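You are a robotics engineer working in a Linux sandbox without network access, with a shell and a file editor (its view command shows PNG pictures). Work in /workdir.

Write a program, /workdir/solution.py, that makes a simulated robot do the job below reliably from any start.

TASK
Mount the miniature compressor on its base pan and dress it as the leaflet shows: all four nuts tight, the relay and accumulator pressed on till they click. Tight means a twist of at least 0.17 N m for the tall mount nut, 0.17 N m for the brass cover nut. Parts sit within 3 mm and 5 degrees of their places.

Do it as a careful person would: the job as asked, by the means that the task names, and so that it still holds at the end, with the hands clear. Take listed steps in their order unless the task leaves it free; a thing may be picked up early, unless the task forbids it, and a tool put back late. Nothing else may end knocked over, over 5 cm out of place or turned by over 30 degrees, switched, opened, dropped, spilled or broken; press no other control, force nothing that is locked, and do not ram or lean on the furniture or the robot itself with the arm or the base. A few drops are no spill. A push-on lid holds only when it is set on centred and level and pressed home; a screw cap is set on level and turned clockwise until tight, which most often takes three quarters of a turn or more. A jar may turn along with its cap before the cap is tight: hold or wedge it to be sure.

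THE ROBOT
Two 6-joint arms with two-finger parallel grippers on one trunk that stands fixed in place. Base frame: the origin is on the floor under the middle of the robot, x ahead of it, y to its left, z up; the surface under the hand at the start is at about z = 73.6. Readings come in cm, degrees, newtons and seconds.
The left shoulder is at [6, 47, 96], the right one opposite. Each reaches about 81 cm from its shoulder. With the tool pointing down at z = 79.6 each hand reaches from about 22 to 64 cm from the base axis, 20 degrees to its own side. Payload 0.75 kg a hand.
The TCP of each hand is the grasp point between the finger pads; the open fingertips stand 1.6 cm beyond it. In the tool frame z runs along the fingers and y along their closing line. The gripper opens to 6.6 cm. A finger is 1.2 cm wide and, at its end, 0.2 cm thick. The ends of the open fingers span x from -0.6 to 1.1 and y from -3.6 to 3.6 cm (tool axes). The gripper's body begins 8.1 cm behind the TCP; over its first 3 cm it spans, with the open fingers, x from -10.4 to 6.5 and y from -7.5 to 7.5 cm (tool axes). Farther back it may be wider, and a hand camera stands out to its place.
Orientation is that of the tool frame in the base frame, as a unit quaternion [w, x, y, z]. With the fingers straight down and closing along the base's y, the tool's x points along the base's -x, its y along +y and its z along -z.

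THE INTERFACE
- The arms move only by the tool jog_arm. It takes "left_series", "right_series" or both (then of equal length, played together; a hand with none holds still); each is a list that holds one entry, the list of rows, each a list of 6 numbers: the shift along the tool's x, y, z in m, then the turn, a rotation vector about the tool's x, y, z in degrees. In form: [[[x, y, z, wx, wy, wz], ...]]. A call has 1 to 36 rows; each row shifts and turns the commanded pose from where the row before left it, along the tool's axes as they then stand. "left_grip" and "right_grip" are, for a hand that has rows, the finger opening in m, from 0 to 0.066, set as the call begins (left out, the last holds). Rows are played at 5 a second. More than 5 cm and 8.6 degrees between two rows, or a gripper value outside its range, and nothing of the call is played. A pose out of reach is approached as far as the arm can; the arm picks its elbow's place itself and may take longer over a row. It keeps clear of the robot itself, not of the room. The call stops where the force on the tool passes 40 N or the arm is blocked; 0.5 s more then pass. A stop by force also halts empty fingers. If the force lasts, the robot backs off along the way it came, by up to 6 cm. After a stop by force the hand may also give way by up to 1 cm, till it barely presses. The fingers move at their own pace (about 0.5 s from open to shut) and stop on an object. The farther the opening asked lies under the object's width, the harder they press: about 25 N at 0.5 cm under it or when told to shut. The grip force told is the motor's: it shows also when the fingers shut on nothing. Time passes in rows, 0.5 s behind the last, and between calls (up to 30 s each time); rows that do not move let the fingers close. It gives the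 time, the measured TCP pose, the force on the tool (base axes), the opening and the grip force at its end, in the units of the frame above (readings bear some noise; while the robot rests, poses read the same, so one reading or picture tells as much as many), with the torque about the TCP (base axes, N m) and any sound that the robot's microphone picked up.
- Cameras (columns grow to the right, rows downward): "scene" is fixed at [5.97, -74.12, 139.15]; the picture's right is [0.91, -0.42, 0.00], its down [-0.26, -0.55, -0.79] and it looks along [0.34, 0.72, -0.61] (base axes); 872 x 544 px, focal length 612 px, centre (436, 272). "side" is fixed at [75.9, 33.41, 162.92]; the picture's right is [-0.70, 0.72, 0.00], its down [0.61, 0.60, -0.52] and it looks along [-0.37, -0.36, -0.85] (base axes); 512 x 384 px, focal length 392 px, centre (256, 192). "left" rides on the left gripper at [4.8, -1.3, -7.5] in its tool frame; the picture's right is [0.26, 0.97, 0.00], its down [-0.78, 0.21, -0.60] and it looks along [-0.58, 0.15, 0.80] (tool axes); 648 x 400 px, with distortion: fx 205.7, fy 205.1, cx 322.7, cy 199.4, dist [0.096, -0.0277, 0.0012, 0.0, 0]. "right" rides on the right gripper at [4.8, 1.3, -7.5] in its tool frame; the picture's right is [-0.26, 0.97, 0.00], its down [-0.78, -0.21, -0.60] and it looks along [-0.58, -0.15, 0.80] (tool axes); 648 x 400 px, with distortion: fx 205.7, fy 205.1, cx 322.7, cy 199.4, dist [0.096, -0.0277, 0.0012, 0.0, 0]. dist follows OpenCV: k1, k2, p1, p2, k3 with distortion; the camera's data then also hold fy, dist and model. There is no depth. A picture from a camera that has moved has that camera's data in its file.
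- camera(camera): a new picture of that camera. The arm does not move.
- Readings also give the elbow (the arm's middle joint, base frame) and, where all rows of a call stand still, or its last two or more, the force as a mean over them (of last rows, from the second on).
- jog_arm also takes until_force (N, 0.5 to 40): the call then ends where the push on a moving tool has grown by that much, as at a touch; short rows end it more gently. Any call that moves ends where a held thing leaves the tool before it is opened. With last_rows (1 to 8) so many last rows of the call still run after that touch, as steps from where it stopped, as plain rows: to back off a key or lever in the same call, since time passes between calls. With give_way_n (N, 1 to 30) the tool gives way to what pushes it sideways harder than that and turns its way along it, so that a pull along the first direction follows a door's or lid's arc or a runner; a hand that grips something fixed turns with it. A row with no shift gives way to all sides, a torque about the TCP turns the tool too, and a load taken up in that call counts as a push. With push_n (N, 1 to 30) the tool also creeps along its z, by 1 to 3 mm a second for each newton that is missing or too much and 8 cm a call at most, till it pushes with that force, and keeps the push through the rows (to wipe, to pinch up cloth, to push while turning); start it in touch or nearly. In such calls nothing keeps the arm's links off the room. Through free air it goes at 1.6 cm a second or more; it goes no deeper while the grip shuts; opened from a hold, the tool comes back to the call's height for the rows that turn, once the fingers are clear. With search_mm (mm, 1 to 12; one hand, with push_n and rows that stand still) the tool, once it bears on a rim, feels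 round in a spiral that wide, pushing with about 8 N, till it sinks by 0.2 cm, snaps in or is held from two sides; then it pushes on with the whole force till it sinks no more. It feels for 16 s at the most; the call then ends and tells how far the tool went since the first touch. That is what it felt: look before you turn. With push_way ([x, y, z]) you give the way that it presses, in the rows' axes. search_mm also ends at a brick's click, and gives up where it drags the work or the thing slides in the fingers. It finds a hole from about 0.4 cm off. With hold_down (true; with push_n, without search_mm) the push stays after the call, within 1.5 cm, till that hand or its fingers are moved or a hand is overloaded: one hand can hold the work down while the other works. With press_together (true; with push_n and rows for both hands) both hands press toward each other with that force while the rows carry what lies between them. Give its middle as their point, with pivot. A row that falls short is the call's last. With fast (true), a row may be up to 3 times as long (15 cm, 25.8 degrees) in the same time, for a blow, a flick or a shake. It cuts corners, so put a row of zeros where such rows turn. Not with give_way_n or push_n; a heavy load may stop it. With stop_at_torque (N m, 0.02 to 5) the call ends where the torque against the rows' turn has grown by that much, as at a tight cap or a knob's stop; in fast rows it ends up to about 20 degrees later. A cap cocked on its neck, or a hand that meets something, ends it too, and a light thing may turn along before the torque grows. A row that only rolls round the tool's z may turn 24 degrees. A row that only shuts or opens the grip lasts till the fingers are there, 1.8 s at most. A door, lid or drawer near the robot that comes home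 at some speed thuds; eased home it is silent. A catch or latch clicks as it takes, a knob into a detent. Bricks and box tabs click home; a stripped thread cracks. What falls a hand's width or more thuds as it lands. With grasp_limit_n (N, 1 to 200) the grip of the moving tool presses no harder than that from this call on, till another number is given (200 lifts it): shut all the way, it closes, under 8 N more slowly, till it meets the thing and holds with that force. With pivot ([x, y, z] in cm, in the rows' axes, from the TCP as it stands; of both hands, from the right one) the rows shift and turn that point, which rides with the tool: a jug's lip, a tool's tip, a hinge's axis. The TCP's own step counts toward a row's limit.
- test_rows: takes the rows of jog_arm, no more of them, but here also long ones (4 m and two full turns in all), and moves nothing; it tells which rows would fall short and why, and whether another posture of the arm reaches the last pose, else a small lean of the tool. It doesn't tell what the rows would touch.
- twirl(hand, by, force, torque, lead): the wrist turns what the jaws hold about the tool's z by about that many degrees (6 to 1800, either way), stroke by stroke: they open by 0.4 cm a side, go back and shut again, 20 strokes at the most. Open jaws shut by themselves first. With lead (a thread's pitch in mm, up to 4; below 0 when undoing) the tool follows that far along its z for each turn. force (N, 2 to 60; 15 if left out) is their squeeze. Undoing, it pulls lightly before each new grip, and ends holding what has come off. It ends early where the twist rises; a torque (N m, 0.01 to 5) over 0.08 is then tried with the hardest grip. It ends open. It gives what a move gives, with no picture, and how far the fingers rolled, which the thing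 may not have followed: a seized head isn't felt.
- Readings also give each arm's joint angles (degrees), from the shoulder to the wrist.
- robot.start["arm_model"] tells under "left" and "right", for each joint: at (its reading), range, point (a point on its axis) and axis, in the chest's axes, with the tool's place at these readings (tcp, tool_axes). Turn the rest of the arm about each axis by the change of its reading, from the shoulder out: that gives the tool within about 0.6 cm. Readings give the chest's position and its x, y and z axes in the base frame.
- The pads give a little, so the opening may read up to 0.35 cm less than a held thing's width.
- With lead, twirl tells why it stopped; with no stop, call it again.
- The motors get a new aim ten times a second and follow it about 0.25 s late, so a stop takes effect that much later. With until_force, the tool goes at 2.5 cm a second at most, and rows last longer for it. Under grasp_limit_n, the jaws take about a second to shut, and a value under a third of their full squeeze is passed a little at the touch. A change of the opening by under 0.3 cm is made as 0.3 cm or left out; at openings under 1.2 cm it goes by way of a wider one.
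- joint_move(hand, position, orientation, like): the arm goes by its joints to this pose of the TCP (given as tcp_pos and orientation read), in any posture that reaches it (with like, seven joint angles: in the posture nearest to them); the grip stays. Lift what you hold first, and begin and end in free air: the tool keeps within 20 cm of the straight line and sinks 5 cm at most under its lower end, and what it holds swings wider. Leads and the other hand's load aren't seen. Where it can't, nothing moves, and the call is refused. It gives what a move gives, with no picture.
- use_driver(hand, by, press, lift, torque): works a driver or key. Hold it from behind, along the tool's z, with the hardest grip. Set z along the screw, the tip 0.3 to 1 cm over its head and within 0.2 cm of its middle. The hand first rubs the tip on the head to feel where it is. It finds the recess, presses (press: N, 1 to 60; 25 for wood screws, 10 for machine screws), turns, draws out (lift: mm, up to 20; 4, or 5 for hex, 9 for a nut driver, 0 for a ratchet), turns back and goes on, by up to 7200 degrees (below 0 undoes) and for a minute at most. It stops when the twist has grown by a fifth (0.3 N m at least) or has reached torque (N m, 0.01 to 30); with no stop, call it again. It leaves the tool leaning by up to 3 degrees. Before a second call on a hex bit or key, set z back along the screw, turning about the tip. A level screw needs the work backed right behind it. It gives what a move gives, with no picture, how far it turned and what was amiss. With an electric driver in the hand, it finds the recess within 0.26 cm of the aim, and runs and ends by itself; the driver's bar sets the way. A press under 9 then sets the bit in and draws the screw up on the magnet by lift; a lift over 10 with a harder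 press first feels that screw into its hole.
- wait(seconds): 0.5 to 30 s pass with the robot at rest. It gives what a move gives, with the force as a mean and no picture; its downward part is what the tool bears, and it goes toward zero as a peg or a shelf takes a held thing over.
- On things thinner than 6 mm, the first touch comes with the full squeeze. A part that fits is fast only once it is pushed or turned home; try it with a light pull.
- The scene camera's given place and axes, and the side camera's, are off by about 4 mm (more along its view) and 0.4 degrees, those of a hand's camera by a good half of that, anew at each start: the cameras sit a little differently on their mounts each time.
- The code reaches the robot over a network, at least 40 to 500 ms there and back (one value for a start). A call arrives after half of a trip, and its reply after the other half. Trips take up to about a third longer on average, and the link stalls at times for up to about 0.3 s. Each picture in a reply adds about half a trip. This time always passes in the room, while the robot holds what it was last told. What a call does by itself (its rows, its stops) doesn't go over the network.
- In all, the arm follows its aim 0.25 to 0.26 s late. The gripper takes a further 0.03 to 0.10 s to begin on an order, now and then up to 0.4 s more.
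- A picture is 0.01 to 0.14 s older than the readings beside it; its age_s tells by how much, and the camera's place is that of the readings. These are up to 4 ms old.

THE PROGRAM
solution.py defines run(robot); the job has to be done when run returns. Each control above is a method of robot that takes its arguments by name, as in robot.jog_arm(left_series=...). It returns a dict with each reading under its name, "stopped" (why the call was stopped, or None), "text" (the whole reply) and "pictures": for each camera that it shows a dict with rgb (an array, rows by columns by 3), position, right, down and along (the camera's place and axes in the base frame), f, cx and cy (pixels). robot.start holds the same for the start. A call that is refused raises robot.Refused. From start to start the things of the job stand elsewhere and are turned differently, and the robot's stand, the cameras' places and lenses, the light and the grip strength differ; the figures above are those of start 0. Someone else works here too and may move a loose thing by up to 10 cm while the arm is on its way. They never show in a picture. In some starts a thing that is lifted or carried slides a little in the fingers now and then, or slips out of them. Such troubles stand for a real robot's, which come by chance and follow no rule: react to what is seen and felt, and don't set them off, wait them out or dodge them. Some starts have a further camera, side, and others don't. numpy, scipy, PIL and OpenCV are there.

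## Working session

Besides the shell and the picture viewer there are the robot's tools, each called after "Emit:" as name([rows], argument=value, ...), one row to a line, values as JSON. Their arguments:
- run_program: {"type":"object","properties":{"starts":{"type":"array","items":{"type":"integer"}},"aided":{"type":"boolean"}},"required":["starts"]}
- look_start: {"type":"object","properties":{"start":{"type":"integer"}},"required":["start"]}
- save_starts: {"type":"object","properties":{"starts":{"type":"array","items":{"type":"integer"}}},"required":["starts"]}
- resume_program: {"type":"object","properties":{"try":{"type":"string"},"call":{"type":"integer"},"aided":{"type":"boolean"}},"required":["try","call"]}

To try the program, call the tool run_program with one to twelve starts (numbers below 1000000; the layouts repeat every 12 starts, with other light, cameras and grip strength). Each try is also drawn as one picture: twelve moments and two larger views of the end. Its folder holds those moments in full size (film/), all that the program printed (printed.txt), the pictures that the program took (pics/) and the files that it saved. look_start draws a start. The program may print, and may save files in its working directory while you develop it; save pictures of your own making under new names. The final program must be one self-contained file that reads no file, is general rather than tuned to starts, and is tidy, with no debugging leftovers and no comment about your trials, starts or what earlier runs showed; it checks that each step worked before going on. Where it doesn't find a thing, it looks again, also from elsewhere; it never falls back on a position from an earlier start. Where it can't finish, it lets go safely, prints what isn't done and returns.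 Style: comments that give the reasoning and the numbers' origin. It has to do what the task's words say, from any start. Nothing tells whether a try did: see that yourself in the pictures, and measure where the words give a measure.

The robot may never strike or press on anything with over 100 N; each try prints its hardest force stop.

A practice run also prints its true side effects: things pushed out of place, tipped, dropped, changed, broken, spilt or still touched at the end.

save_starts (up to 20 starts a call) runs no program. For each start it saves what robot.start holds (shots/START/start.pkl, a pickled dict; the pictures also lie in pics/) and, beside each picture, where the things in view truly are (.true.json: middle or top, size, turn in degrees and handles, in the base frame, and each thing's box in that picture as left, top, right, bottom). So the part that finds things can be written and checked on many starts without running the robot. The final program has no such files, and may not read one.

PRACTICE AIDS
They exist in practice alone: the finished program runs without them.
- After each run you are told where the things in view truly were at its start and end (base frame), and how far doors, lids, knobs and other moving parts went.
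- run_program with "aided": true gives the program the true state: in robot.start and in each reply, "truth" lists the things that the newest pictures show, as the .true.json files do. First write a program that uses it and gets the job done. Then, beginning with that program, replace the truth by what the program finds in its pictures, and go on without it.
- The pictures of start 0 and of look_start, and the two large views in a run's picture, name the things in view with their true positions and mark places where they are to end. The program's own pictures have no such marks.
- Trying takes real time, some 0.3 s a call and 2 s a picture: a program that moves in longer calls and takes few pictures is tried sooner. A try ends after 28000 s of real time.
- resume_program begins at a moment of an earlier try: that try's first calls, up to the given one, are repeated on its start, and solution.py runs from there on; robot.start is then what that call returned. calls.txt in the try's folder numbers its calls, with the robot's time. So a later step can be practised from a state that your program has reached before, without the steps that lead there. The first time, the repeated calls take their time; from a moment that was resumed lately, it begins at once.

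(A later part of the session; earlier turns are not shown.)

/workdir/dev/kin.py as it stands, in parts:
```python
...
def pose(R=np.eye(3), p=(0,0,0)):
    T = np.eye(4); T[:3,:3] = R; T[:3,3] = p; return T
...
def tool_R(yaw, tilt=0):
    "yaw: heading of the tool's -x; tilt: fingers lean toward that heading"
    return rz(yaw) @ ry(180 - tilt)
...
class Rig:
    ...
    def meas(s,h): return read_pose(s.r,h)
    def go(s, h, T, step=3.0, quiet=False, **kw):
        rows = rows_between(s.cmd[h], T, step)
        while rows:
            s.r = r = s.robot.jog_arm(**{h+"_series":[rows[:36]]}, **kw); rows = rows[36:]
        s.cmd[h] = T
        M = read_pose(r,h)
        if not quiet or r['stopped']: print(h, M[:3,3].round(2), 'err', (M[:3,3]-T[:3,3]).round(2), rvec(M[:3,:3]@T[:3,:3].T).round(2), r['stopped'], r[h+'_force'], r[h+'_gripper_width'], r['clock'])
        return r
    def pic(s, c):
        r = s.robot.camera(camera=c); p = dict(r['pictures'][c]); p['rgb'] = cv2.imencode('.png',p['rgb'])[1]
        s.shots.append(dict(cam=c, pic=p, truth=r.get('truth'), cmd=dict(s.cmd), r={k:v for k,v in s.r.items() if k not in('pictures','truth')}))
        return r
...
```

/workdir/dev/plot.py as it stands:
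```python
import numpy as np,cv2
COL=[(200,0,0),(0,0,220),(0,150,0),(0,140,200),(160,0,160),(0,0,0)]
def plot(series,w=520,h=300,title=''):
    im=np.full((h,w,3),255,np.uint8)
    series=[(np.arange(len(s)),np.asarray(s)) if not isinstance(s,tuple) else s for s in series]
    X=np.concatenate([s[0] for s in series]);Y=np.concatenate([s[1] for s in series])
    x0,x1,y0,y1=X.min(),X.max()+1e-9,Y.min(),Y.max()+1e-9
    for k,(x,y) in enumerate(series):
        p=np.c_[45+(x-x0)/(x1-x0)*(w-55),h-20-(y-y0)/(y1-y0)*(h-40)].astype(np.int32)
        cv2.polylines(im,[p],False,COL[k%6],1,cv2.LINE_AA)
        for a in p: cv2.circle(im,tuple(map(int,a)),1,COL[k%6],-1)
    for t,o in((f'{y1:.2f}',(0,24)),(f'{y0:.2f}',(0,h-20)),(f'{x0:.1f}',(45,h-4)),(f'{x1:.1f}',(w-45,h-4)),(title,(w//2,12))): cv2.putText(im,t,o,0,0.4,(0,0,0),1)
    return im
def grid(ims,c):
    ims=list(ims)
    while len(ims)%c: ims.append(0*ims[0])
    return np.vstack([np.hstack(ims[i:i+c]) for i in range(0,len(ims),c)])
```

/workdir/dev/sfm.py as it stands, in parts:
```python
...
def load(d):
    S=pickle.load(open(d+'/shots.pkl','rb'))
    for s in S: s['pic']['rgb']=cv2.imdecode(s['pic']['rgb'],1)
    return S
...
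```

```bash
cd /workdir && cat dev/e6.py && cat dev/ba2.py && cat dev/meas.py && cat showtrue.py mont.py && python3 showtrue.py 0
```

```text
OFF={'left':np.array([-0.62,0,0,0.03,0.67,2.85,1.03]),'right':np.array([1.086,0.1,0,-0.124,-2.144,1.109,-2.884])}
def run(robot):
    np.set_printoptions(suppress=True,precision=2,linewidth=200)
    g = Rig(robot)
    def jm(h,T):
        q=ik(h,T)
        if q is None: print('no',T[:3,3]); return False
        q=q-OFF[h]; T=fk(h,q)
        try: g.r=robot.joint_move(hand=h, position=T[:3,3].tolist(), orientation=R_quat(T[:3,:3]), like=q.tolist())
        except robot.Refused as e: print(e); return False
        g.cmd[h]=T; g.go(h,T,quiet=True); return True
    jm('left',pose(tool_R(-70,35),[28,17,103]))
    for a in range(-120,210,20):
        if jm('right',pose(tool_R(a),[42,-8,95])): g.pic('scene'); g.pic('left'); g.pic('right')
    jm('left',pose(tool_R(-70,55),[28,15,94]))
    for a in range(200,-130,-20):
        if jm('right',pose(tool_R(a),[39,-5,95])): g.pic('left')
    jm('right',pose(tool_R(0),[42,-5,90]))
    for w in (0.066,0.055,0.044,0.033,0.022,0.012,0.0,0.066):
        g.go('right',g.cmd['right'],right_grip=w,quiet=True); g.pic('right'); g.pic('left')
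    jm('left',pose(tool_R(-20),[25,40,108]))
    def orbit(h,p,yaws,tilt=0):
        jm(h,pose(g.cmd[h][:3,:3],[*g.cmd[h][:2,3],96]))
        jm(h,pose(tool_R(yaws[0],tilt),[p[0],p[1],96]))
        for a in yaws:
            if jm(h,pose(tool_R(a,tilt),p)): g.pic(h)
    orbit('right',[49.8,-28.6,91],[-100,-40,20,80,140])
    orbit('right',[48.5,-29,90.5],[80,40,0,-40],35)
    orbit('right',[42,-29,84],[0,30,-30],20)
    orbit('right',[45,-9,85],[-20,30,90,150])
    orbit('right',[44,-9,84],[0,50],30)
    orbit('right',[36,-5,80],[0],35)
    orbit('right',[34,-39.7,82],[-100,-30,40,110,170])
    orbit('right',[42.5,-41.7,79.5],[160,90,10,-80])
    orbit('right',[29.5,-26.8,79.8],[-80,10,100,190])
    orbit('right',[32.5,-15.8,81.5],[190,100,10,-80])
    jm('right',pose(tool_R(0),[32.5,-15.8,100]));jm('right',pose(tool_R(20),[25,-40,108]))
    orbit('left',[60.5,22.2,81],[-110,-70,-25,20,70],3)
    orbit('left',[52.3,26.2,80.5],[90,0,-90,-180])
    orbit('left',[50.3,26.2,80],[0,-50],35)
    orbit('left',[42,15.4,80],[-10,-60],35)
    orbit('left',[35,19.5,80.5],[-20,-80],30)
    orbit('left',[36.7,18.6,81.5],[-80,40])
    orbit('left',[56.5,17,80.5],[-20,-60],25)
    orbit('left',[30.9,3.9,80.5],[-120,-30,60])
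    g.save()
import sys,pickle
exec(open('../src/10_geometry.py').read())
from sfm import load,camT
from kin import read_pose
np.set_printoptions(suppress=True,precision=3,linewidth=200)
d=sys.argv[1]; S=load(d)[4:94]; B=pickle.load(open(d+'/sfm.pkl','rb'))
ch={h:Chain(h,[6,-47*MIRROR[h],96]) for h in HANDS}
M={h:np.median([inverse(read_pose(s['r'],h))@camT(s['pic']) for s in S if s['cam']==h],axis=0) for h in HANDS}
for h in HANDS:
    u,_,v=np.linalg.svd(M[h][:3,:3]); M[h][:3,:3]=u@v; print(M[h][:3])
Q=[ch[s['cam']].solve(camT(s['pic'])@inverse(M[s['cam']]),strict=False) for s in S]
print(np.std([q-np.array(s['r'][s['cam']+'_joint angles'])[MOVING_JOINTS] for q,s in zip(Q,S)],0))
print(np.std([(camT(s['pic'])@inverse(M[s['cam']]))[:3,3]-s['r'][s['cam']+'_tcp_pos'] for q,s in zip(Q,S)],0))
hi=np.array([HANDS.index(s['cam']) for s in S])
def cam(i,y): h=S[i]['cam']; return ch[h].forward(Q[i]+y[:6])@M[h]@pose(rot(y[6:9]),y[9:12])
ci,pi,ob=B['ci'],B['pi'],B['ob']
ok=np.bincount(pi)[pi]>=3; ci,pi,ob=ci[ok],pi[ok],ob[ok]
for intr in (0,1):
  X=B['X'].copy(); x=np.zeros((2,16)); sig=np.tile(np.r_[[3]*6,[0.25]*3,[0.3]*3,np.array([1,1,2,5])*(1 if intr else 1e-6)],2)
  for it in range(14):
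    T=np.array([cam(i,x[hi[i]]) for i in range(90)]); D=np.zeros((90,6,32))
    for i in range(90):
        for k in range(12):
            y=x[hi[i]].copy(); y[k]+=1e-3; T2=cam(i,y); D[i,:,16*hi[i]+k]=np.r_[T2[:3,3]-T[i,:3,3],np.radians(rotvec(T[i,:3,:3].T@T2[:3,:3]))]/1e-3
    c=np.einsum('ni,nij->nj',X[pi]-T[ci,:3,3],T[ci,:3,:3]); z=np.maximum(c[:,2],1)
    I=x[hi[ci],12:]; r2=(ob**2).sum(1,keepdims=True)
    r=(c[:,:2]/z[:,None]-ob)*205+I[:,:2]+I[:,2:3]*ob+I[:,3:]*ob*r2; e=np.linalg.norm(r,axis=1)
    sc=max(0.4,20*0.5**it); w=1/np.sqrt(1+(e/sc)**2)/0.3
    J=np.zeros((len(c),2,3)); J[:,0,0]=J[:,1,1]=205/z; J[:,:,2]=-205*c[:,:2]/z[:,None]**2
    Jx=np.einsum('nab,ncb->nac',J,T[ci,:3,:3]); Jw=np.cross(J,c[:,None,:])
    Jp=np.concatenate([-Jx,Jw],2)@D[ci]
    n=np.arange(len(c)); o=16*hi[ci]+12; Jp[n,0,o]=1; Jp[n,1,o+1]=1; Jp[n,:,o+2]=ob; Jp[n,:,o+3]=ob*r2
    Jp*=w[:,None,None]; Jx*=w[:,None,None]; rw=r*w[:,None]
    C=np.zeros((len(X),3,3))+1e-4*np.eye(3); np.add.at(C,pi,Jx.transpose(0,2,1)@Jx)
    Bm=np.zeros((len(X),32,3)); np.add.at(Bm,pi,Jp.transpose(0,2,1)@Jx); gx=np.zeros((len(X),3)); np.add.at(gx,pi,np.einsum('nab,na->nb',Jx,rw))
    A=Jp.reshape(-1,32); Ci=np.linalg.inv(C); BC=Bm@Ci
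    H=A.T@A+np.diag(1/sig**2)-np.einsum('nab,ncb->ac',BC,Bm); g=A.T@rw.ravel()+x.ravel()/sig**2-np.einsum('nab,nb->a',BC,gx)
    dx=-np.linalg.solve(H,g); X-=np.einsum('nab,nb->na',Ci,gx+np.einsum('nab,a->nb',Bm,dx)); x+=dx.reshape(2,16)
  print(np.median(e)); print(x); print(np.sqrt(np.diag(np.linalg.inv(H))).reshape(2,16))
  pickle.dump(dict(x=x,X=X,M=M),open(d+f'/cal{intr}.pkl','wb'))
import sys,pickle,json,glob
exec(open('../src/10_geometry.py').read())
from sfm import load,camT
from kin import read_pose
from plot import *
np.set_printoptions(suppress=True,precision=3,linewidth=200)
CAL=pickle.load(open('../runs/003_start0/cal1.pkl','rb'))
ch={h:Chain(h,[6,-47*MIRROR[h],96]) for h in HANDS}
def true_tool(h,T,r=None):
    fl=r is not None and r[h+'_joint angles'][5]<0
    return ch[h].forward(ch[h].solve(T,fl,strict=False)+CAL['x'][HANDS.index(h)][:6])
class V:
    def __init__(s,sh):
        p=sh['pic']; s.h=h=sh['cam']; s.rgb=p['rgb']; s.T=camT(p); s.r=sh['r']
        s.f=np.array([p['f'],p.get('fy',p['f'])]); s.c=np.array([p['cx'],p['cy']])-0.5; s.d=np.array(p.get('dist',np.zeros(5)))
        if h in HANDS:
            y=CAL['x'][HANDS.index(h)]; s.tool=true_tool(h,s.T@inverse(CAL['M'][h]),s.r); s.T=s.tool@CAL['M'][h]@pose(rot(y[6:9]),y[9:12])
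            s.c=s.c+y[12:14]; s.f=s.f+y[14]
    def proj(s,P):
        c=(np.asarray(P,float)-s.T[:3,3])@s.T[:3,:3]; z=np.maximum(c[...,2],1e-3); x=c[...,0]/z;y=c[...,1]/z; r2=x*x+y*y; bad=r2>4
        r2=np.minimum(r2,4);k=1+s.d[0]*r2+s.d[1]*r2*r2
        uv=np.stack([x*k+2*s.d[2]*x*y,y*k+s.d[2]*(r2+2*y*y)],-1)*s.f+s.c
        uv[bad]=-1000; return uv
    def ortho(s,F,x0,x1,y0,y1,ppc=40,gridl=1):
        "plane z=0 of frame F"
        xs=np.arange(x0,x1,1/ppc); ys=np.arange(y1,y0,-1/ppc); X,Y=np.meshgrid(xs,ys)
        uv=s.proj(apply(F,np.stack([X,Y,0*X],-1))).astype(np.float32)
        im=cv2.remap(s.rgb,uv[...,0],uv[...,1],cv2.INTER_CUBIC)[...,::-1].copy()
        if gridl:
            o=im.copy()
            for x in np.arange(np.ceil(x0),x1,gridl): u=int(round((x-x0)*ppc)); o[:,min(u,o.shape[1]-1)]=(0,255,0) if x else (0,0,255); cv2.putText(im,f'{x:g}',(u+1,10),0,0.35,(0,255,255))
            for y in np.arange(np.ceil(y0),y1,gridl): u=int(round((y1-y)*ppc)); o[min(u,len(o)-1)]=(0,255,0) if y else (0,0,255); cv2.putText(im,f'{y:g}',(1,u-1),0,0.35,(0,255,255))
            im=cv2.addWeighted(im,0.75,o,0.25,0)
        return im
def views(d): return [V(s) for s in load('../runs/'+d)]
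def side(v,F,*a,**k):
    "plane through F's z axis, facing the camera"
    z=F[:3,2]; n=v.T[:3,3]-F[:3,3]; n=unit(n-z*(n@z)); return v.ortho(pose(np.array([np.cross(z,n),z,n]).T,F[:3,3]),*a,**k)
import json,sys,glob
for s in sys.argv[1:]:
    seen={}
    for f in sorted(glob.glob(f'shots/{s}/pics/*.true.json')):
        d=json.load(open(f))
        for k in d:
            if k not in('time_s','things'): print(k,d[k])
        for t in d['things']:
            t=dict(t); t.pop('box',None)
            seen[(t['name'],tuple(t.get('centre',t.get('top',[]))))]=t
    print('== start',s)
    for k in sorted(seen): 
        t=seen[k]; print('  ',t.pop('name'),*[f'{a}={b}' for a,b in t.items()])
import sys,cv2,numpy as np,os
# mont.py out cols scale [crop=x0,y0,x1,y1] [rot] files...
out,cols,sc=sys.argv[1],int(sys.argv[2]),float(sys.argv[3]); fs=sys.argv[4:]
crop=None;rot=False
if fs[0].startswith('crop='): crop=list(map(int,fs.pop(0)[5:].split(',')))
if fs[0]=='rot': rot=True; fs.pop(0)
ims=[]
for f in fs:
    im=cv2.imread(f)
    if crop: im=im[crop[1]:crop[3],crop[0]:crop[2]]
    if rot: im=im[::-1,::-1]
    im=cv2.resize(im,None,fx=sc,fy=sc,interpolation=cv2.INTER_CUBIC if sc>1 else cv2.INTER_AREA)
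    if ims: im=cv2.resize(im,ims[0].shape[1::-1],interpolation=cv2.INTER_AREA)
    cv2.putText(im,os.path.basename(f)[:-4],(3,12),0,0.45,(0,255,255),1); ims.append(im)
while len(ims)%cols: ims.append(0*ims[0])
cv2.imwrite(out,np.vstack([np.hstack(ims[i:i+cols]) for i in range(0,len(ims),cols)]))
== start 0
   beige kit board centre=[45.0, -4.2, 74.7] size=[72.0, 29.0, 2.3] yaw=-88.0 tilt=0 foot_top_z=[73.6, 75.9]
   black rubber mount centre=[30.2, 25.6, 75.4] size=[3.0, 3.0, 1.8] yaw=-34.0 tilt=0 foot_top_z=[74.5, 76.3]
   black rubber mount centre=[52.3, 26.2, 75.4] size=[3.0, 3.0, 1.8] yaw=-98.0 tilt=0 foot_top_z=[74.5, 76.3]
   black rubber mount centre=[58.2, 29.5, 75.4] size=[3.0, 3.0, 1.8] yaw=-3.0 tilt=0 foot_top_z=[74.5, 76.3]
   blue start relay centre=[58.1, 14.9, 75.5] size=[2.1, 2.1, 2.1] yaw=-127.0 tilt=0 foot_top_z=[74.5, 76.6]
   brass cover nut centre=[29.5, -26.8, 74.7] size=[2.4, 2.4, 1.6] yaw=106.0 tilt=90 foot_top_z=[73.3, 76.2]
   miniature compressor centre=[51.1, -28.5, 80.3] size=[15.2, 14.6, 11.6] yaw=-88.0 tilt=0 foot_top_z=[74.5, 86.1] handles=[[49.8, -28.6, 80.0]]
   overload protector centre=[42.5, -41.7, 74.4] size=[1.7, 1.7, 2.0] yaw=-10.0 tilt=90 foot_top_z=[73.2, 75.6]
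   red rubber bush centre=[30.9, 3.9, 75.3] size=[2.3, 2.3, 1.6] yaw=-71.0 tilt=0 foot_top_z=[74.5, 76.1]
   red rubber bush centre=[43.9, 14.4, 75.3] size=[2.3, 2.3, 1.6] yaw=11.0 tilt=0 foot_top_z=[74.5, 76.1]
   red rubber bush centre=[49.7, 14.7, 75.3] size=[2.3, 2.3, 1.6] yaw=34.0 tilt=0 foot_top_z=[74.5, 76.1]
   round terminal cover centre=[32.5, -15.8, 76.0] size=[5.8, 5.8, 3.0] yaw=-72.0 tilt=0 foot_top_z=[74.5, 77.5]
   suction accumulator centre=[34.0, -39.7, 76.1] size=[3.2, 3.2, 8.2] yaw=59.0 tilt=90 foot_top_z=[74.5, 77.7]
   tall mount nut centre=[36.7, 18.6, 75.8] size=[2.5, 2.5, 2.6] yaw=-179.0 tilt=0 foot_top_z=[74.5, 77.1]
   tall mount nut centre=[41.9, 33.1, 74.9] size=[2.5, 2.5, 2.6] yaw=16.0 tilt=0 foot_top_z=[73.6, 76.2]
   tall mount nut centre=[60.7, 22.0, 74.8] size=[2.5, 2.5, 2.6] yaw=-89.0 tilt=90 foot_top_z=[73.0, 76.6]
```

View /workdir/start0/pics/000_scene.png

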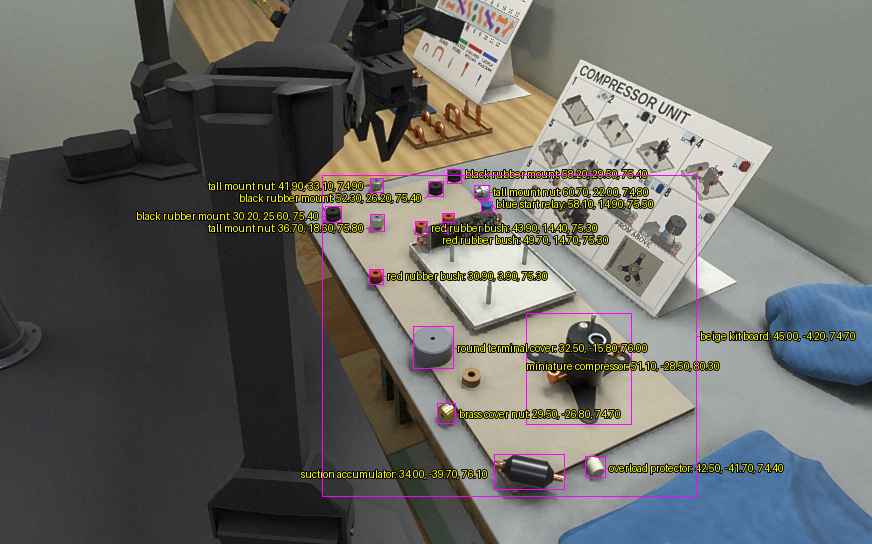

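```bash
cd /workdir && cat dev/e4.py dev/e5.py dev/sfm.py dev/plot.py; cat runs/006_start0/printed.txt | tail -40
```

```text
def run(robot):
    np.set_printoptions(suppress=True,precision=2,linewidth=200)
    g = Rig(robot); h="right"; J=[0,1,3,4,5,6]
    g.go("left", pose(tool_R(-20), [25,40,108]))
    rng=np.random.default_rng(0)
    def jm(T):
        t=time.time(); c=g.r['clock']
        g.r=robot.joint_move(hand=h, position=T[:3,3].tolist(), orientation=R_quat(T[:3,:3]), like=ik(h,T).tolist()); g.cmd[h]=T
        rep('jm %.1f %.1f'%(time.time()-t,g.r['clock']-c),T)
    def rep(n,T): print(n,(g.meas(h)[:3,3]-T[:3,3]),(ik(h,T)-ik(h,g.meas(h)))[J],g.r['stopped'])
    def play(qs):
        rows=[]
        for q in qs:
            T=fk(h,q); rows+=rows_between(g.cmd[h],T,5,8.6); g.cmd[h]=T
        g.r=robot.jog_arm(right_series=[rows])
    for k in range(4):
        T=pose(tool_R(rng.uniform(-30,60),rng.uniform(0,20)),[rng.uniform(32,45),rng.uniform(-25,-5),rng.uniform(92,96)]); q=ik(h,T)
        jm(T)
        if k==0: print(g.r['text'])
        play([q]); rep('still',T)
        A=np.array([0.5,1.0,0,0.9,0.8,0.8,0.8])
        play([q+A*(1-i/8)*(-1)**i for i in range(9) for _ in range(2)]); rep('dither18',T)
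        play([q+A*(1-i/8)*(-1)**(i+1) for i in range(9) for _ in range(2)]); rep('dither18',T)
        qc=q+(q-ik(h,g.meas(h)))
        play([qc+A*(1-i/8)*(-1)**(i+1) for i in range(9) for _ in range(2)]); rep('corr',T)
        play([q-A,q-2*A,q-2*A,q-A,q-0.5*A,q,q]); rep('oneway',T)
        qc=q+(q-ik(h,g.meas(h)))
        play([qc,qc]); rep('cont',T)
        play([qc]); rep('still',T)
        qc=qc+(q-ik(h,g.meas(h)))
        play([qc,qc]); rep('cont',T)
        g.r=robot.wait(seconds=3); rep('wait',T)
def run(robot):
    np.set_printoptions(suppress=True,precision=2,linewidth=200)
    g = Rig(robot); h="right"; J=[0,1,3,4,5,6]
    g.go("left", pose(tool_R(-20), [25,40,108]))
    def play(qs):
        rows=[]
        for q in qs:
            T=fk(h,q); rows+=rows_between(g.cmd[h],T,5,8.6); g.cmd[h]=T
        g.r=robot.jog_arm(right_series=[rows])
    T=pose(tool_R(30,0),[47,-12,90]); q=ik(h,T)
    g.r=robot.joint_move(hand=h, position=T[:3,3].tolist(), orientation=R_quat(T[:3,:3]), like=ik(h,T).tolist()); g.cmd[h]=T
    log=[]
    A=np.array([0.5,1,0,1,1,1,1])
    for u in list(range(1,41))+list(range(39,-21,-1)):
        qc=q+A*u*0.05; play([qc]); log.append((qc,g.r[h+'_joint angles'],g.meas(h),g.r[h+'_force']))
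    for u in range(-19,21):
        qc=q+A*u*0.05; play([qc+[0,0,0,0,0,0,3],qc+[0,0,0,0,0,0,3],qc,qc]); log.append((qc,g.r[h+'_joint angles'],g.meas(h),g.r[h+'_force']))
    pickle.dump(log,open('log.pkl','wb'))
    import os; print(os.cpu_count(), os.getcwd(), os.getloadavg())
import sys,pickle,numpy as np,cv2,time
from kin import *
import scipy.sparse as sp, scipy.sparse.linalg as spl
def load(d):
    S=pickle.load(open(d+'/shots.pkl','rb'))
    for s in S: s['pic']['rgb']=cv2.imdecode(s['pic']['rgb'],1)
    return S
def camT(p):
    R=np.array([p['right'],p['down'],p['along']]).T
    u,_,v=np.linalg.svd(R); return pose(u@v,p['position'])
def K(p): return np.array([[p['f'],0,p['cx']],[0,p.get('fy',p['f']),p['cy']],[0,0,1]])
def norm(p,uv):
    return cv2.undistortPointsIter(uv.reshape(-1,1,2).astype(float),K(p),np.array(p.get('dist',np.zeros(5))),None,None,(3,50,1e-9)).reshape(-1,2)
if __name__=='__main__':
    d=sys.argv[1]; S=load(d)[4:int(sys.argv[2])]
    masks={}
    for h in SIGN:
        st=np.array([s['pic']['rgb'].max(2) for s in S if s['cam']==h])
        m=(np.percentile(st,85,axis=0)>75).astype(np.uint8); masks[h]=cv2.erode(m,np.ones((9,9)))
    sift=cv2.SIFT_create(900,contrastThreshold=0.012,enable_precise_upscale=True)
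    F=[]
    for s in S:
        g=cv2.cvtColor(s['pic']['rgb'],cv2.COLOR_RGB2GRAY)
        k,de=sift.detectAndCompute(g,masks[s['cam']])
        uv=np.array([a.pt for a in k])+0.5; sz=np.array([a.size for a in k])
        de=np.sqrt(de/de.sum(1,keepdims=True)); ok=sz<10
        F.append((norm(s['pic'],uv[ok]),de[ok]))
    T=[camT(s['pic']) for s in S]
    par={}
    def find(a):
        while par.setdefault(a,a)!=a: a=par[a]
        return a
    for i in range(len(S)):
        for j in range(i):
            D=F[i][1]@F[j][1].T; a=D.argmax(1); srt=-np.partition(-D,1,axis=1)[:,:2]
            ok=(np.sqrt(np.maximum(2-2*srt[:,0],0))<0.75*np.sqrt(2-2*srt[:,1]))&(D.argmax(0)[a]==np.arange(len(a)))
            ii=np.where(ok)[0]; jj=a[ok]
            if len(ii)<20: continue
            E,m=cv2.findEssentialMat(F[i][0][ii],F[j][0][jj],np.eye(3),cv2.USAC_FAST,0.99,1/205)
            if m is None or m.sum()<18: continue
            for x,y in zip(ii[m.ravel()>0],jj[m.ravel()>0]): par[find((i,x))]=find((j,y))
    tr={}
    for a in list(par): tr.setdefault(find(a),[]).append(a)
    tr=[t for t in tr.values() if len(t)>=4 and len({a for a,_ in t})==len(t)]
    ci=[];pi=[];ob=[];X=[]
    for t in tr:
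        A=np.zeros((3,3));b=np.zeros(3)
        for i,k in t:
            v=T[i][:3,:3]@[*F[i][0][k],1]; v/=np.linalg.norm(v); M=np.eye(3)-np.outer(v,v)
            A+=M+1e-3*np.eye(3); b+=M@T[i][:3,3]+1e-3*(T[i][:3,3]+50*v)
        x=np.linalg.solve(A,b)
        e=[]
        for i,k in t:
            c=(x-T[i][:3,3])@T[i][:3,:3]; v=np.array([*F[i][0][k],1]); e.append(c@v/np.linalg.norm(c)/np.linalg.norm(v))
        if min(e)<np.cos(0.2): continue
        for i,k in t: ci.append(i);pi.append(len(X));ob.append(F[i][0][k])
        X.append(x)
    ci,pi,ob,X=map(np.array,(ci,pi,ob,X)); print(len(X),len(ob))
    T0=np.array(T); T=T0.copy(); n=len(T)
    for it in range(50):
        c=np.einsum('ni,nij->nj',X[pi]-T[ci,:3,3],T[ci,:3,:3]); z=np.maximum(c[:,2],1)
        r=(c[:,:2]/z[:,None]-ob)*205; e=np.linalg.norm(r,axis=1)
        sc=max(0.5,20*0.8**it); w=1/np.sqrt(1+(e/sc)**2)/max(sc,.5)*1.5
        J=np.zeros((len(c),2,3)); J[:,0,0]=J[:,1,1]=205/z; J[:,:,2]=-205*c[:,:2]/z[:,None]**2; J*=w[:,None,None]
        Jx=np.einsum('nab,ncb->nac',J,T[ci,:3,:3]); Jw=np.cross(J,c[:,None,:])
        data=np.concatenate([-Jx,Jw,Jx],2)
        cols=np.concatenate([ci[:,None]*6+np.arange(6),6*n+pi[:,None]*3+np.arange(3)],1)[:,None,:].repeat(2,1)
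        A=sp.csr_matrix((data.ravel(),(np.arange(2*len(c)).repeat(9),cols.ravel())),shape=(2*len(c),6*n+3*len(X)))
        pw=np.r_[np.tile([1/2**2]*3+[1/0.3**2]*3,n),np.full(3*len(X),1e-3)]
        pr=np.r_[np.concatenate([np.r_[T[i,:3,3]-T0[i,:3,3],np.radians(rvec(T0[i,:3,:3].T@T[i,:3,:3]))] for i in range(n)]),np.zeros(3*len(X))]
        H=(A.T@A+sp.diags(pw)).tocsr(); g=-(A.T@(r*w[:,None]).ravel())-pw*pr
        B=H[:6*n,6*n:]; C=H[6*n:,6*n:].tobsr((3,3)); Ci=sp.bsr_matrix((np.linalg.inv(C.data),C.indices,C.indptr))
        dc=np.linalg.solve((H[:6*n,:6*n]-B@Ci@B.T).toarray(),g[:6*n]-B@(Ci@g[6*n:])); dx=Ci@(g[6*n:]-B.T@dc)
        X+=dx.reshape(-1,3)
        for i in range(n): T[i,:3,3]+=dc[6*i:6*i+3]; T[i,:3,:3]=T[i,:3,:3]@rmat(np.degrees(dc[6*i+3:6*i+6]))
    print(np.median(e),(e<1).mean()); cnt=np.bincount(ci[e<1],minlength=n); print(cnt)
    pickle.dump(dict(T=T,T0=T0,X=X,cnt=cnt,ci=ci[e<1.2],pi=pi[e<1.2],ob=ob[e<1.2]),open(d+'/sfm.pkl','wb'))
    np.set_printoptions(suppress=True,precision=2,linewidth=200)
    for i in list(range(0,8))+list(range(45,53)):
        print(S[i]['cam'],cnt[i],T[i,:3,3]-T0[i,:3,3],rvec(T[i,:3,:3]@T0[i,:3,:3].T),S[i]['r'][S[i]['cam']+'_joint angles'])
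import numpy as np,cv2
COL=[(200,0,0),(0,0,220),(0,150,0),(0,140,200),(160,0,160),(0,0,0)]
def plot(series,w=520,h=300,title=''):
    im=np.full((h,w,3),255,np.uint8)
    series=[(np.arange(len(s)),np.asarray(s)) if not isinstance(s,tuple) else s for s in series]
    X=np.concatenate([s[0] for s in series]);Y=np.concatenate([s[1] for s in series])
    x0,x1,y0,y1=X.min(),X.max()+1e-9,Y.min(),Y.max()+1e-9
    for k,(x,y) in enumerate(series):
        p=np.c_[45+(x-x0)/(x1-x0)*(w-55),h-20-(y-y0)/(y1-y0)*(h-40)].astype(np.int32)
        cv2.polylines(im,[p],False,COL[k%6],1,cv2.LINE_AA)
        for a in p: cv2.circle(im,tuple(map(int,a)),1,COL[k%6],-1)
    for t,o in((f'{y1:.2f}',(0,24)),(f'{y0:.2f}',(0,h-20)),(f'{x0:.1f}',(45,h-4)),(f'{x1:.1f}',(w-45,h-4)),(title,(w//2,12))): cv2.putText(im,t,o,0,0.4,(0,0,0),1)
    return im
def grid(ims,c):
    ims=list(ims)
    while len(ims)%c: ims.append(0*ims[0])
    return np.vstack([np.hstack(ims[i:i+c]) for i in range(0,len(ims),c)])
left [ 25.01  40.11 108.01] err [0.01 0.11 0.01] [-0.58 -0.01  0.19] None [2.8, -0.6, 0.6] 6.61 2.6
2 /workdir/runs/006_start0 (0.09375, 0.3896484375, 0.2373046875)
```

```bash
cd /workdir && cat dev/e3.py; cat runs/004_start0/printed.txt | tail -40; cat runs/004_start0/calls.txt | head -30; python3 - <<'E'
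import pickle
d=pickle.load(open('shots/0/start.pkl','rb'))
print(d.keys()); print(d['text'][:1500])
E
```

```text
def run(robot):
    g = Rig(robot)
    g.go("left", pose(tool_R(-20), [25,40,108]))
    h="right"
    def tr(c):
        print([(t['name'],t['centre'],t['yaw'],t['tilt']) for t in g.pic(c)['truth'] if 'pan' in t['name'] or 'board' in t['name'] or 'compr' in t['name']])
    R=tool_R(90)
    g.go(h, pose(R, [39.6,-4,92]), right_grip=0.04)
    g.go(h, pose(R, [39.4,-4,80]))
    g.go(h, pose(R, [39.4,-4,76.9]),step=0.3)
    tr(h)
    g.go(h, g.cmd[h], right_grip=0.0)
    tr(h); tr('scene')
    for z in (78,79,80,81,82):
        g.go(h, pose(R, [39.4,-4,z]),step=0.3)
        tr(h)
    tr('scene')
    g.go(h, pose(R, [39.4,-4,77.3]),step=0.3)
    for x in (38,37,36,35,34):
        g.go(h, pose(R, [x,-4,77.3]),step=0.3)
        tr(h)
    tr('scene')
    g.go(h, g.meas(h), right_grip=0.04)
    g.go(h, pose(R, [36,-4,90]))
    tr('scene');tr('side')
left [ 25.02  40.13 108.  ] err [0.02 0.13 0.  ] [-0.58 -0.01  0.08] None [2.8, -0.6, 0.6] 6.61 2.6
right [39.57 -3.97 92.12] err [-0.03  0.03  0.12] [ 0.32  0.   -0.16] None [-4.2, -5.5, -1.7] 3.99 5.7
right [39.64 -3.94 80.63] err [0.24 0.06 0.63] [ 0.65 -0.32 -0.16] None [1.3, 0.8, 1.6] 3.99 7.3
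right [39.66 -3.93 77.41] err [0.26 0.07 0.51] [ 0.41 -0.08 -0.16] None [-0.6, -1.3, 2.1] 3.99 10.1
[('miniature compressor', [51.1, -28.5, 80.3], -88.0, 0), ('beige kit board', [45.0, -4.2, 74.7], -88.0, 0)]
right [39.52 -3.87 77.37] err [0.12 0.13 0.47] [ 0.24 -0.08 -1.62] None [-0.6, -1.7, 6.9] 0.3 11.2
[('miniature compressor', [51.1, -28.5, 80.3], -88.0, 0), ('beige kit board', [45.0, -4.2, 74.7], -88.0, 0)]
[('miniature compressor', [51.1, -28.5, 80.3], -88.0, 0), ('beige kit board', [45.0, -4.2, 74.7], -88.0, 0)]
right [39.51 -3.87 77.38] err [ 0.11  0.13 -0.62] [ 0.24 -0.08 -1.62] None [3.2, 4.9, -0.1] 0.3 12.8
[('miniature compressor', [51.1, -28.5, 80.3], -88.0, 0), ('beige kit board', [45.0, -4.2, 74.7], -88.0, 0)]
right [39.69 -4.43 77.42] err [ 0.29 -0.43 -1.58] [-0.65  0.32 -0.81] None [6.1, 4.0, -9.8] 0.3 14.3
[('miniature compressor', [51.1, -28.5, 80.3], -88.0, 0), ('beige kit board', [45.0, -4.2, 74.7], -88.0, 0)]
right [39.55 -4.7  77.48] err [ 0.15 -0.7  -2.52] [-1.46  0.81 -0.49] None [8.2, 8.0, -12.6] 0.3 15.8
[('miniature compressor', [51.1, -28.5, 80.3], -88.0, 0), ('beige kit board', [45.0, -4.2, 74.7], -88.0, 0)]
right [39.31 -4.99 77.51] err [-0.09 -0.99 -3.49] [-2.27  1.46 -0.16] None [9.9, 9.9, -15.2] 0.3 17.3
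[('miniature compressor', [51.1, -28.5, 80.3], -88.0, 0), ('beige kit board', [45.0, -4.2, 74.7], -88.0, 0)]
right [39.25 -5.08 77.84] err [-0.15 -1.08 -4.16] [-2.84  1.86 -0.16] None [10.1, 10.7, -15.3] 0.3 18.8
[('miniature compressor', [51.1, -28.5, 80.3], -88.0, 0), ('beige kit board', [45.0, -4.2, 74.7], -88.0, 0)]
[('miniature compressor', [51.1, -28.5, 80.3], -88.0, 0), ('beige kit board', [45.0, -4.2, 74.7], -88.0, 0)]
right [39.09 -4.55 77.31] err [-0.31 -0.55  0.01] [-1.46  0.97 -1.13] None [-11.7, -14.2, 7.7] 0.3 23.0
right [39.07 -4.58 77.32] err [ 1.07 -0.58  0.02] [-0.16  0.   -1.21] None [5.9, 2.7, 5.6] 0.3 24.5
[('miniature compressor', [51.1, -28.5, 80.3], -88.0, 0), ('beige kit board', [45.0, -4.2, 74.7], -88.0, 0)]
right [39.04 -4.6  77.35] err [ 2.04 -0.6   0.05] [ 0.57 -0.89 -1.46] None [13.5, 9.3, 0.4] 0.3 26.0
[('miniature compressor', [51.1, -28.5, 80.3], -88.0, 0), ('beige kit board', [45.0, -4.2, 74.7], -88.0, 0)]
right [38.65 -4.8  77.34] err [ 2.65 -0.8   0.04] [ 0.81 -1.46 -1.62] None [15.9, 11.8, -0.5] 0.3 27.5
[('miniature compressor', [51.0, -28.5, 80.3], -88.0, 0), ('beige kit board', [45.0, -4.2, 74.7], -88.0, 0)]
right [38.04 -5.07 77.34] err [ 3.04 -1.07  0.04] [ 0.57 -1.38 -1.94] None [16.5, 9.4, -0.1] 0.3 29.0
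[('miniature compressor', [51.0, -28.5, 80.3], -88.0, 0), ('beige kit board', [45.0, -4.2, 74.7], -88.0, 0)]
right [37.32 -5.34 77.34] err [ 3.32 -1.34  0.04] [ 0.57 -1.54 -2.43] None [17.3, 10.1, -1.1] 0.3 30.5
[('miniature compressor', [51.0, -28.6, 80.3], -88.0, 0), ('beige kit board', [45.0, -4.2, 74.7], -88.0, 0)]
[('miniature compressor', [51.0, -28.6, 80.3], -88.0, 0), ('beige kit board', [45.0, -4.2, 74.7], -88.0, 0)]
right [37.29 -5.46 77.53] err [-0.03 -0.12  0.19] [ 0.01  0.49 -0.16] None [-2.2, -4.5, 0.7] 3.99 31.8
right [36.21 -4.29 88.82] err [ 0.21 -0.29 -1.18] [-1.3   0.81 -0.65] None [0.0, 1.3, -2.4] 3.99 33.3
[('miniature compressor', [51.0, -28.6, 80.3], -88.0, 0), ('base pan', [46.9, -4.1, 77.4], -88.0, 0)]
[('miniature compressor', [51.0, -28.6, 80.3], -88.0, 0), ('base pan', [46.9, -4.1, 77.4], -88.0, 0)]
1 2.6 s jog_arm
2 5.7 s jog_arm
3 7.3 s jog_arm
4 10.1 s jog_arm
5 10.2 s camera
6 11.2 s jog_arm
7 11.3 s camera
8 11.4 s camera
9 12.8 s jog_arm
10 12.9 s camera
11 14.3 s jog_arm
12 14.4 s camera
13 15.8 s jog_arm
14 15.9 s camera
15 17.3 s jog_arm
16 17.4 s camera
17 18.8 s jog_arm
18 18.9 s camera
19 19.0 s camera
20 23.0 s jog_arm
21 24.5 s jog_arm
22 24.6 s camera
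23 26.0 s jog_arm
24 26.1 s camera
25 27.5 s jog_arm
26 27.6 s camera
27 29.0 s jog_arm
28 29.1 s camera
29 30.5 s jog_arm
30 30.6 s camera
dict_keys(['stopped', 'text', 'clock', 'left_tcp_pos', 'left_orientation', 'left_force', 'left_moment', 'left_gripper_width', 'left_grip_force', 'left_joint angles', 'left_elbow', 'right_tcp_pos', 'right_orientation', 'right_force', 'right_moment', 'right_gripper_width', 'right_grip_force', 'right_joint angles', 'right_elbow', 'chest position', 'chest axes', 'pictures', 'arm_model'])
clock: 0.0
left_tcp_pos: [26.69, 11.11, 108.0]
left_orientation: [-0.005, 0.002, 1.0, 0.007]
left_force: [-0.3, -0.7, -0.5]
left_moment: [-0.01, 0.02, 0.0]
left_gripper_width: 6.61
left_grip_force: 0.0
left_joint angles: [60.0, 11.9, 0.0, 70.7, 0.1, 98.4, 59.8]
left_elbow: [11.99, 36.61, 124.1]
right_tcp_pos: [26.96, -10.3, 107.65]
right_orientation: [-0.004, -0.003, 1.0, -0.007]
right_force: [0.3, -0.3, -0.1]
right_moment: [0.01, -0.02, -0.03]
right_gripper_width: 6.61
right_grip_force: 0.2
right_joint angles: [60.3, 13.5, 0.0, 69.1, 0.0, 98.2, 60.0]
right_elbow: [12.41, -35.9, 123.81]
chest position: [0.02, 0.02, 96.01]
chest axes: [[1.0, 0.0003, 0.0], [-0.0003, 1.0, 0.0], [0.0, 0.0, 1.0]]
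```

```bash
cd /workdir && cat > dev/e7.py <<'E'
def run(robot):
    g = Rig(robot)
    g.go("left", pose(tool_R(-20), [25,40,108]))
    h="right"
    R=tool_R(90)
    g.go(h, pose(R, [39.6,-4,92]), right_grip=0.04)
    g.go(h, pose(R, [39.4,-4,80]))
    g.go(h, pose(R, [39.4,-4,76.9]),step=0.3)
    g.go(h, g.cmd[h], right_grip=0.0)
    for x in (36,34,32,30,28,26):
        g.go(h, pose(R, [x,-4,77.8]),step=0.3)
    g.go(h, g.meas(h))
    g.go(h, g.meas(h), right_grip=0.04)
    g.go(h, pose(R, [29,-4,90]))
    g.pic('scene')
E
cat dev/kin.py dev/e7.py > solution.py
```

```text
(no output)
```

Emit:
run_program(starts=[0], aided=true)

```text
start 0: the program ran to its end; ended at 28 s after 15 calls; force stops 0; side effects: none; picture: runs/008_start0/film.png
truly, at the start (base frame, cm): miniature compressor middle [51.1, -28.5, 80.3], turned -88.0 degrees; black rubber mount middle [30.2, 25.6, 75.4], turned -34.0 degrees; red rubber bush middle [43.9, 14.4, 75.3], turned 11.0 degrees; black rubber mount middle [58.2, 29.5, 75.4], turned -3.0 degrees; red rubber bush middle [49.7, 14.7, 75.3], turned 34.0 degrees; black rubber mount middle [52.3, 26.2, 75.4], turned -98.0 degrees; red rubber bush middle [30.9, 3.9, 75.3], turned -71.0 degrees; overload protector middle [42.5, -41.7, 74.4], turned -10.0 degrees; round terminal cover middle [32.5, -15.8, 76.0], turned -72.0 degrees; tall mount nut middle [36.7, 18.6, 75.8], turned -179.0 degrees; tall mount nut middle [41.9, 33.1, 74.9], turned 16.0 degrees; tall mount nut middle [60.7, 22.0, 74.8], turned -89.0 degrees; suction accumulator middle [34.0, -39.7, 76.1], turned 59.0 degrees; blue start relay middle [58.1, 14.9, 75.5], turned -127.0 degrees; brass cover nut middle [29.5, -26.8, 74.7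], turned 106.0 degrees; beige kit board middle [45.0, -4.2, 74.7], turned -88.0 degrees
truly, at the end (base frame, cm): miniature compressor middle [51.0, -28.6, 80.3], turned -88.0 degrees; black rubber mount middle [30.0, 25.5, 75.4], turned -33.0 degrees; red rubber bush middle [43.8, 14.3, 75.3], turned 11.0 degrees; black rubber mount middle [58.0, 29.5, 75.4], turned -3.0 degrees; red rubber bush middle [49.6, 14.7, 75.3], turned 34.0 degrees; black rubber mount middle [52.2, 26.2, 75.4], turned -98.0 degrees; red rubber bush middle [29.1, 4.0, 74.8], turned -78.0 degrees; overload protector middle [42.5, -41.7, 74.4], turned -10.0 degrees; round terminal cover middle [27.0, -15.8, 75.1], turned -80.0 degrees; tall mount nut middle [36.5, 18.5, 75.8], turned -179.0 degrees; tall mount nut middle [41.9, 33.1, 74.9], turned 16.0 degrees; tall mount nut middle [60.7, 22.0, 74.8], turned -89.0 degrees; suction accumulator middle [34.1, -39.6, 76.1], turned 48.0 degrees; blue start relay middle [58.0, 14.9, 75.5], turned -127.0 degrees; brass cover nut middle [29.5, -26.8, 74.7], turned 106.0 degrees; base pan middle [39.7, -5.1, 77.4], turned -92.0 degrees
left [ 25.01  40.11 108.01] err [0.01 0.11 0.01] [-0.58 -0.01  0.19] None [2.8, -0.6, 0.6] 6.61 2.6
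right [39.52 -4.01 92.14] err [-0.08 -0.01  0.14] [ 0.16  0.   -0.16] None [-4.1, -5.3, -1.4] 3.99 5.8
right [39.67 -3.92 80.62] err [0.27 0.08 0.62] [ 0.41 -0.24 -0.16] None [1.3, 0.8, 1.6] 3.99 7.3
right [39.68 -3.78 77.57] err [0.28 0.22 0.67] [ 0.41 -0.24 -0.16] None [1.2, 0.0, 1.7] 3.99 10.1
right [39.53 -3.71 77.5 ] err [0.13 0.29 0.6 ] [ 0.41 -0.08 -1.46] None [-1.7, -1.7, 10.0] 0.3 11.1
right [38.43 -4.78 77.49] err [ 2.43 -0.78 -0.31] [ 0.81 -1.13 -1.62] None [14.0, 8.4, -2.7] 0.3 14.2
right [37.14 -5.23 77.48] err [ 3.14 -1.23 -0.32] [ 0.24 -1.05 -2.43] None [16.3, 9.6, -1.9] 0.3 16.1
right [35.59 -5.56 77.44] err [ 3.59 -1.56 -0.36] [-0.08 -1.22 -3.32] None [15.9, 7.6, -2.5] 0.3 18.1
right [34.04 -5.71 77.42] err [ 4.04 -1.71 -0.38] [-0.16 -1.3  -3.97] None [17.8, 5.9, -3.5] 0.3 20.1
right [31.92 -5.78 77.35] err [ 3.92 -1.78 -0.45] [-0.41 -1.05 -4.7 ] None [15.7, 5.8, -2.4] 0.3 22.0
right [30.02 -5.75 77.32] err [ 4.02 -1.75 -0.48] [-0.57 -1.05 -5.19] None [14.9, 3.6, -2.1] 0.3 24.0
right [30.04 -5.77 77.32] err [ 0.02 -0.02  0.  ] [ 0.01 -0.   -0.72] None [-2.0, -5.5, -1.7] 0.3 25.0
right [30.07 -5.72 77.32] err [0.03 0.05 0.  ] [ 0.16 -0.01  0.24] None [-1.2, -3.2, 1.0] 3.99 25.9
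right [28.81 -4.25 88.68] err [-0.19 -0.25 -1.32] [-1.22  0.41 -0.49] None [0.3, -0.2, -3.8] 3.99 27.5
```

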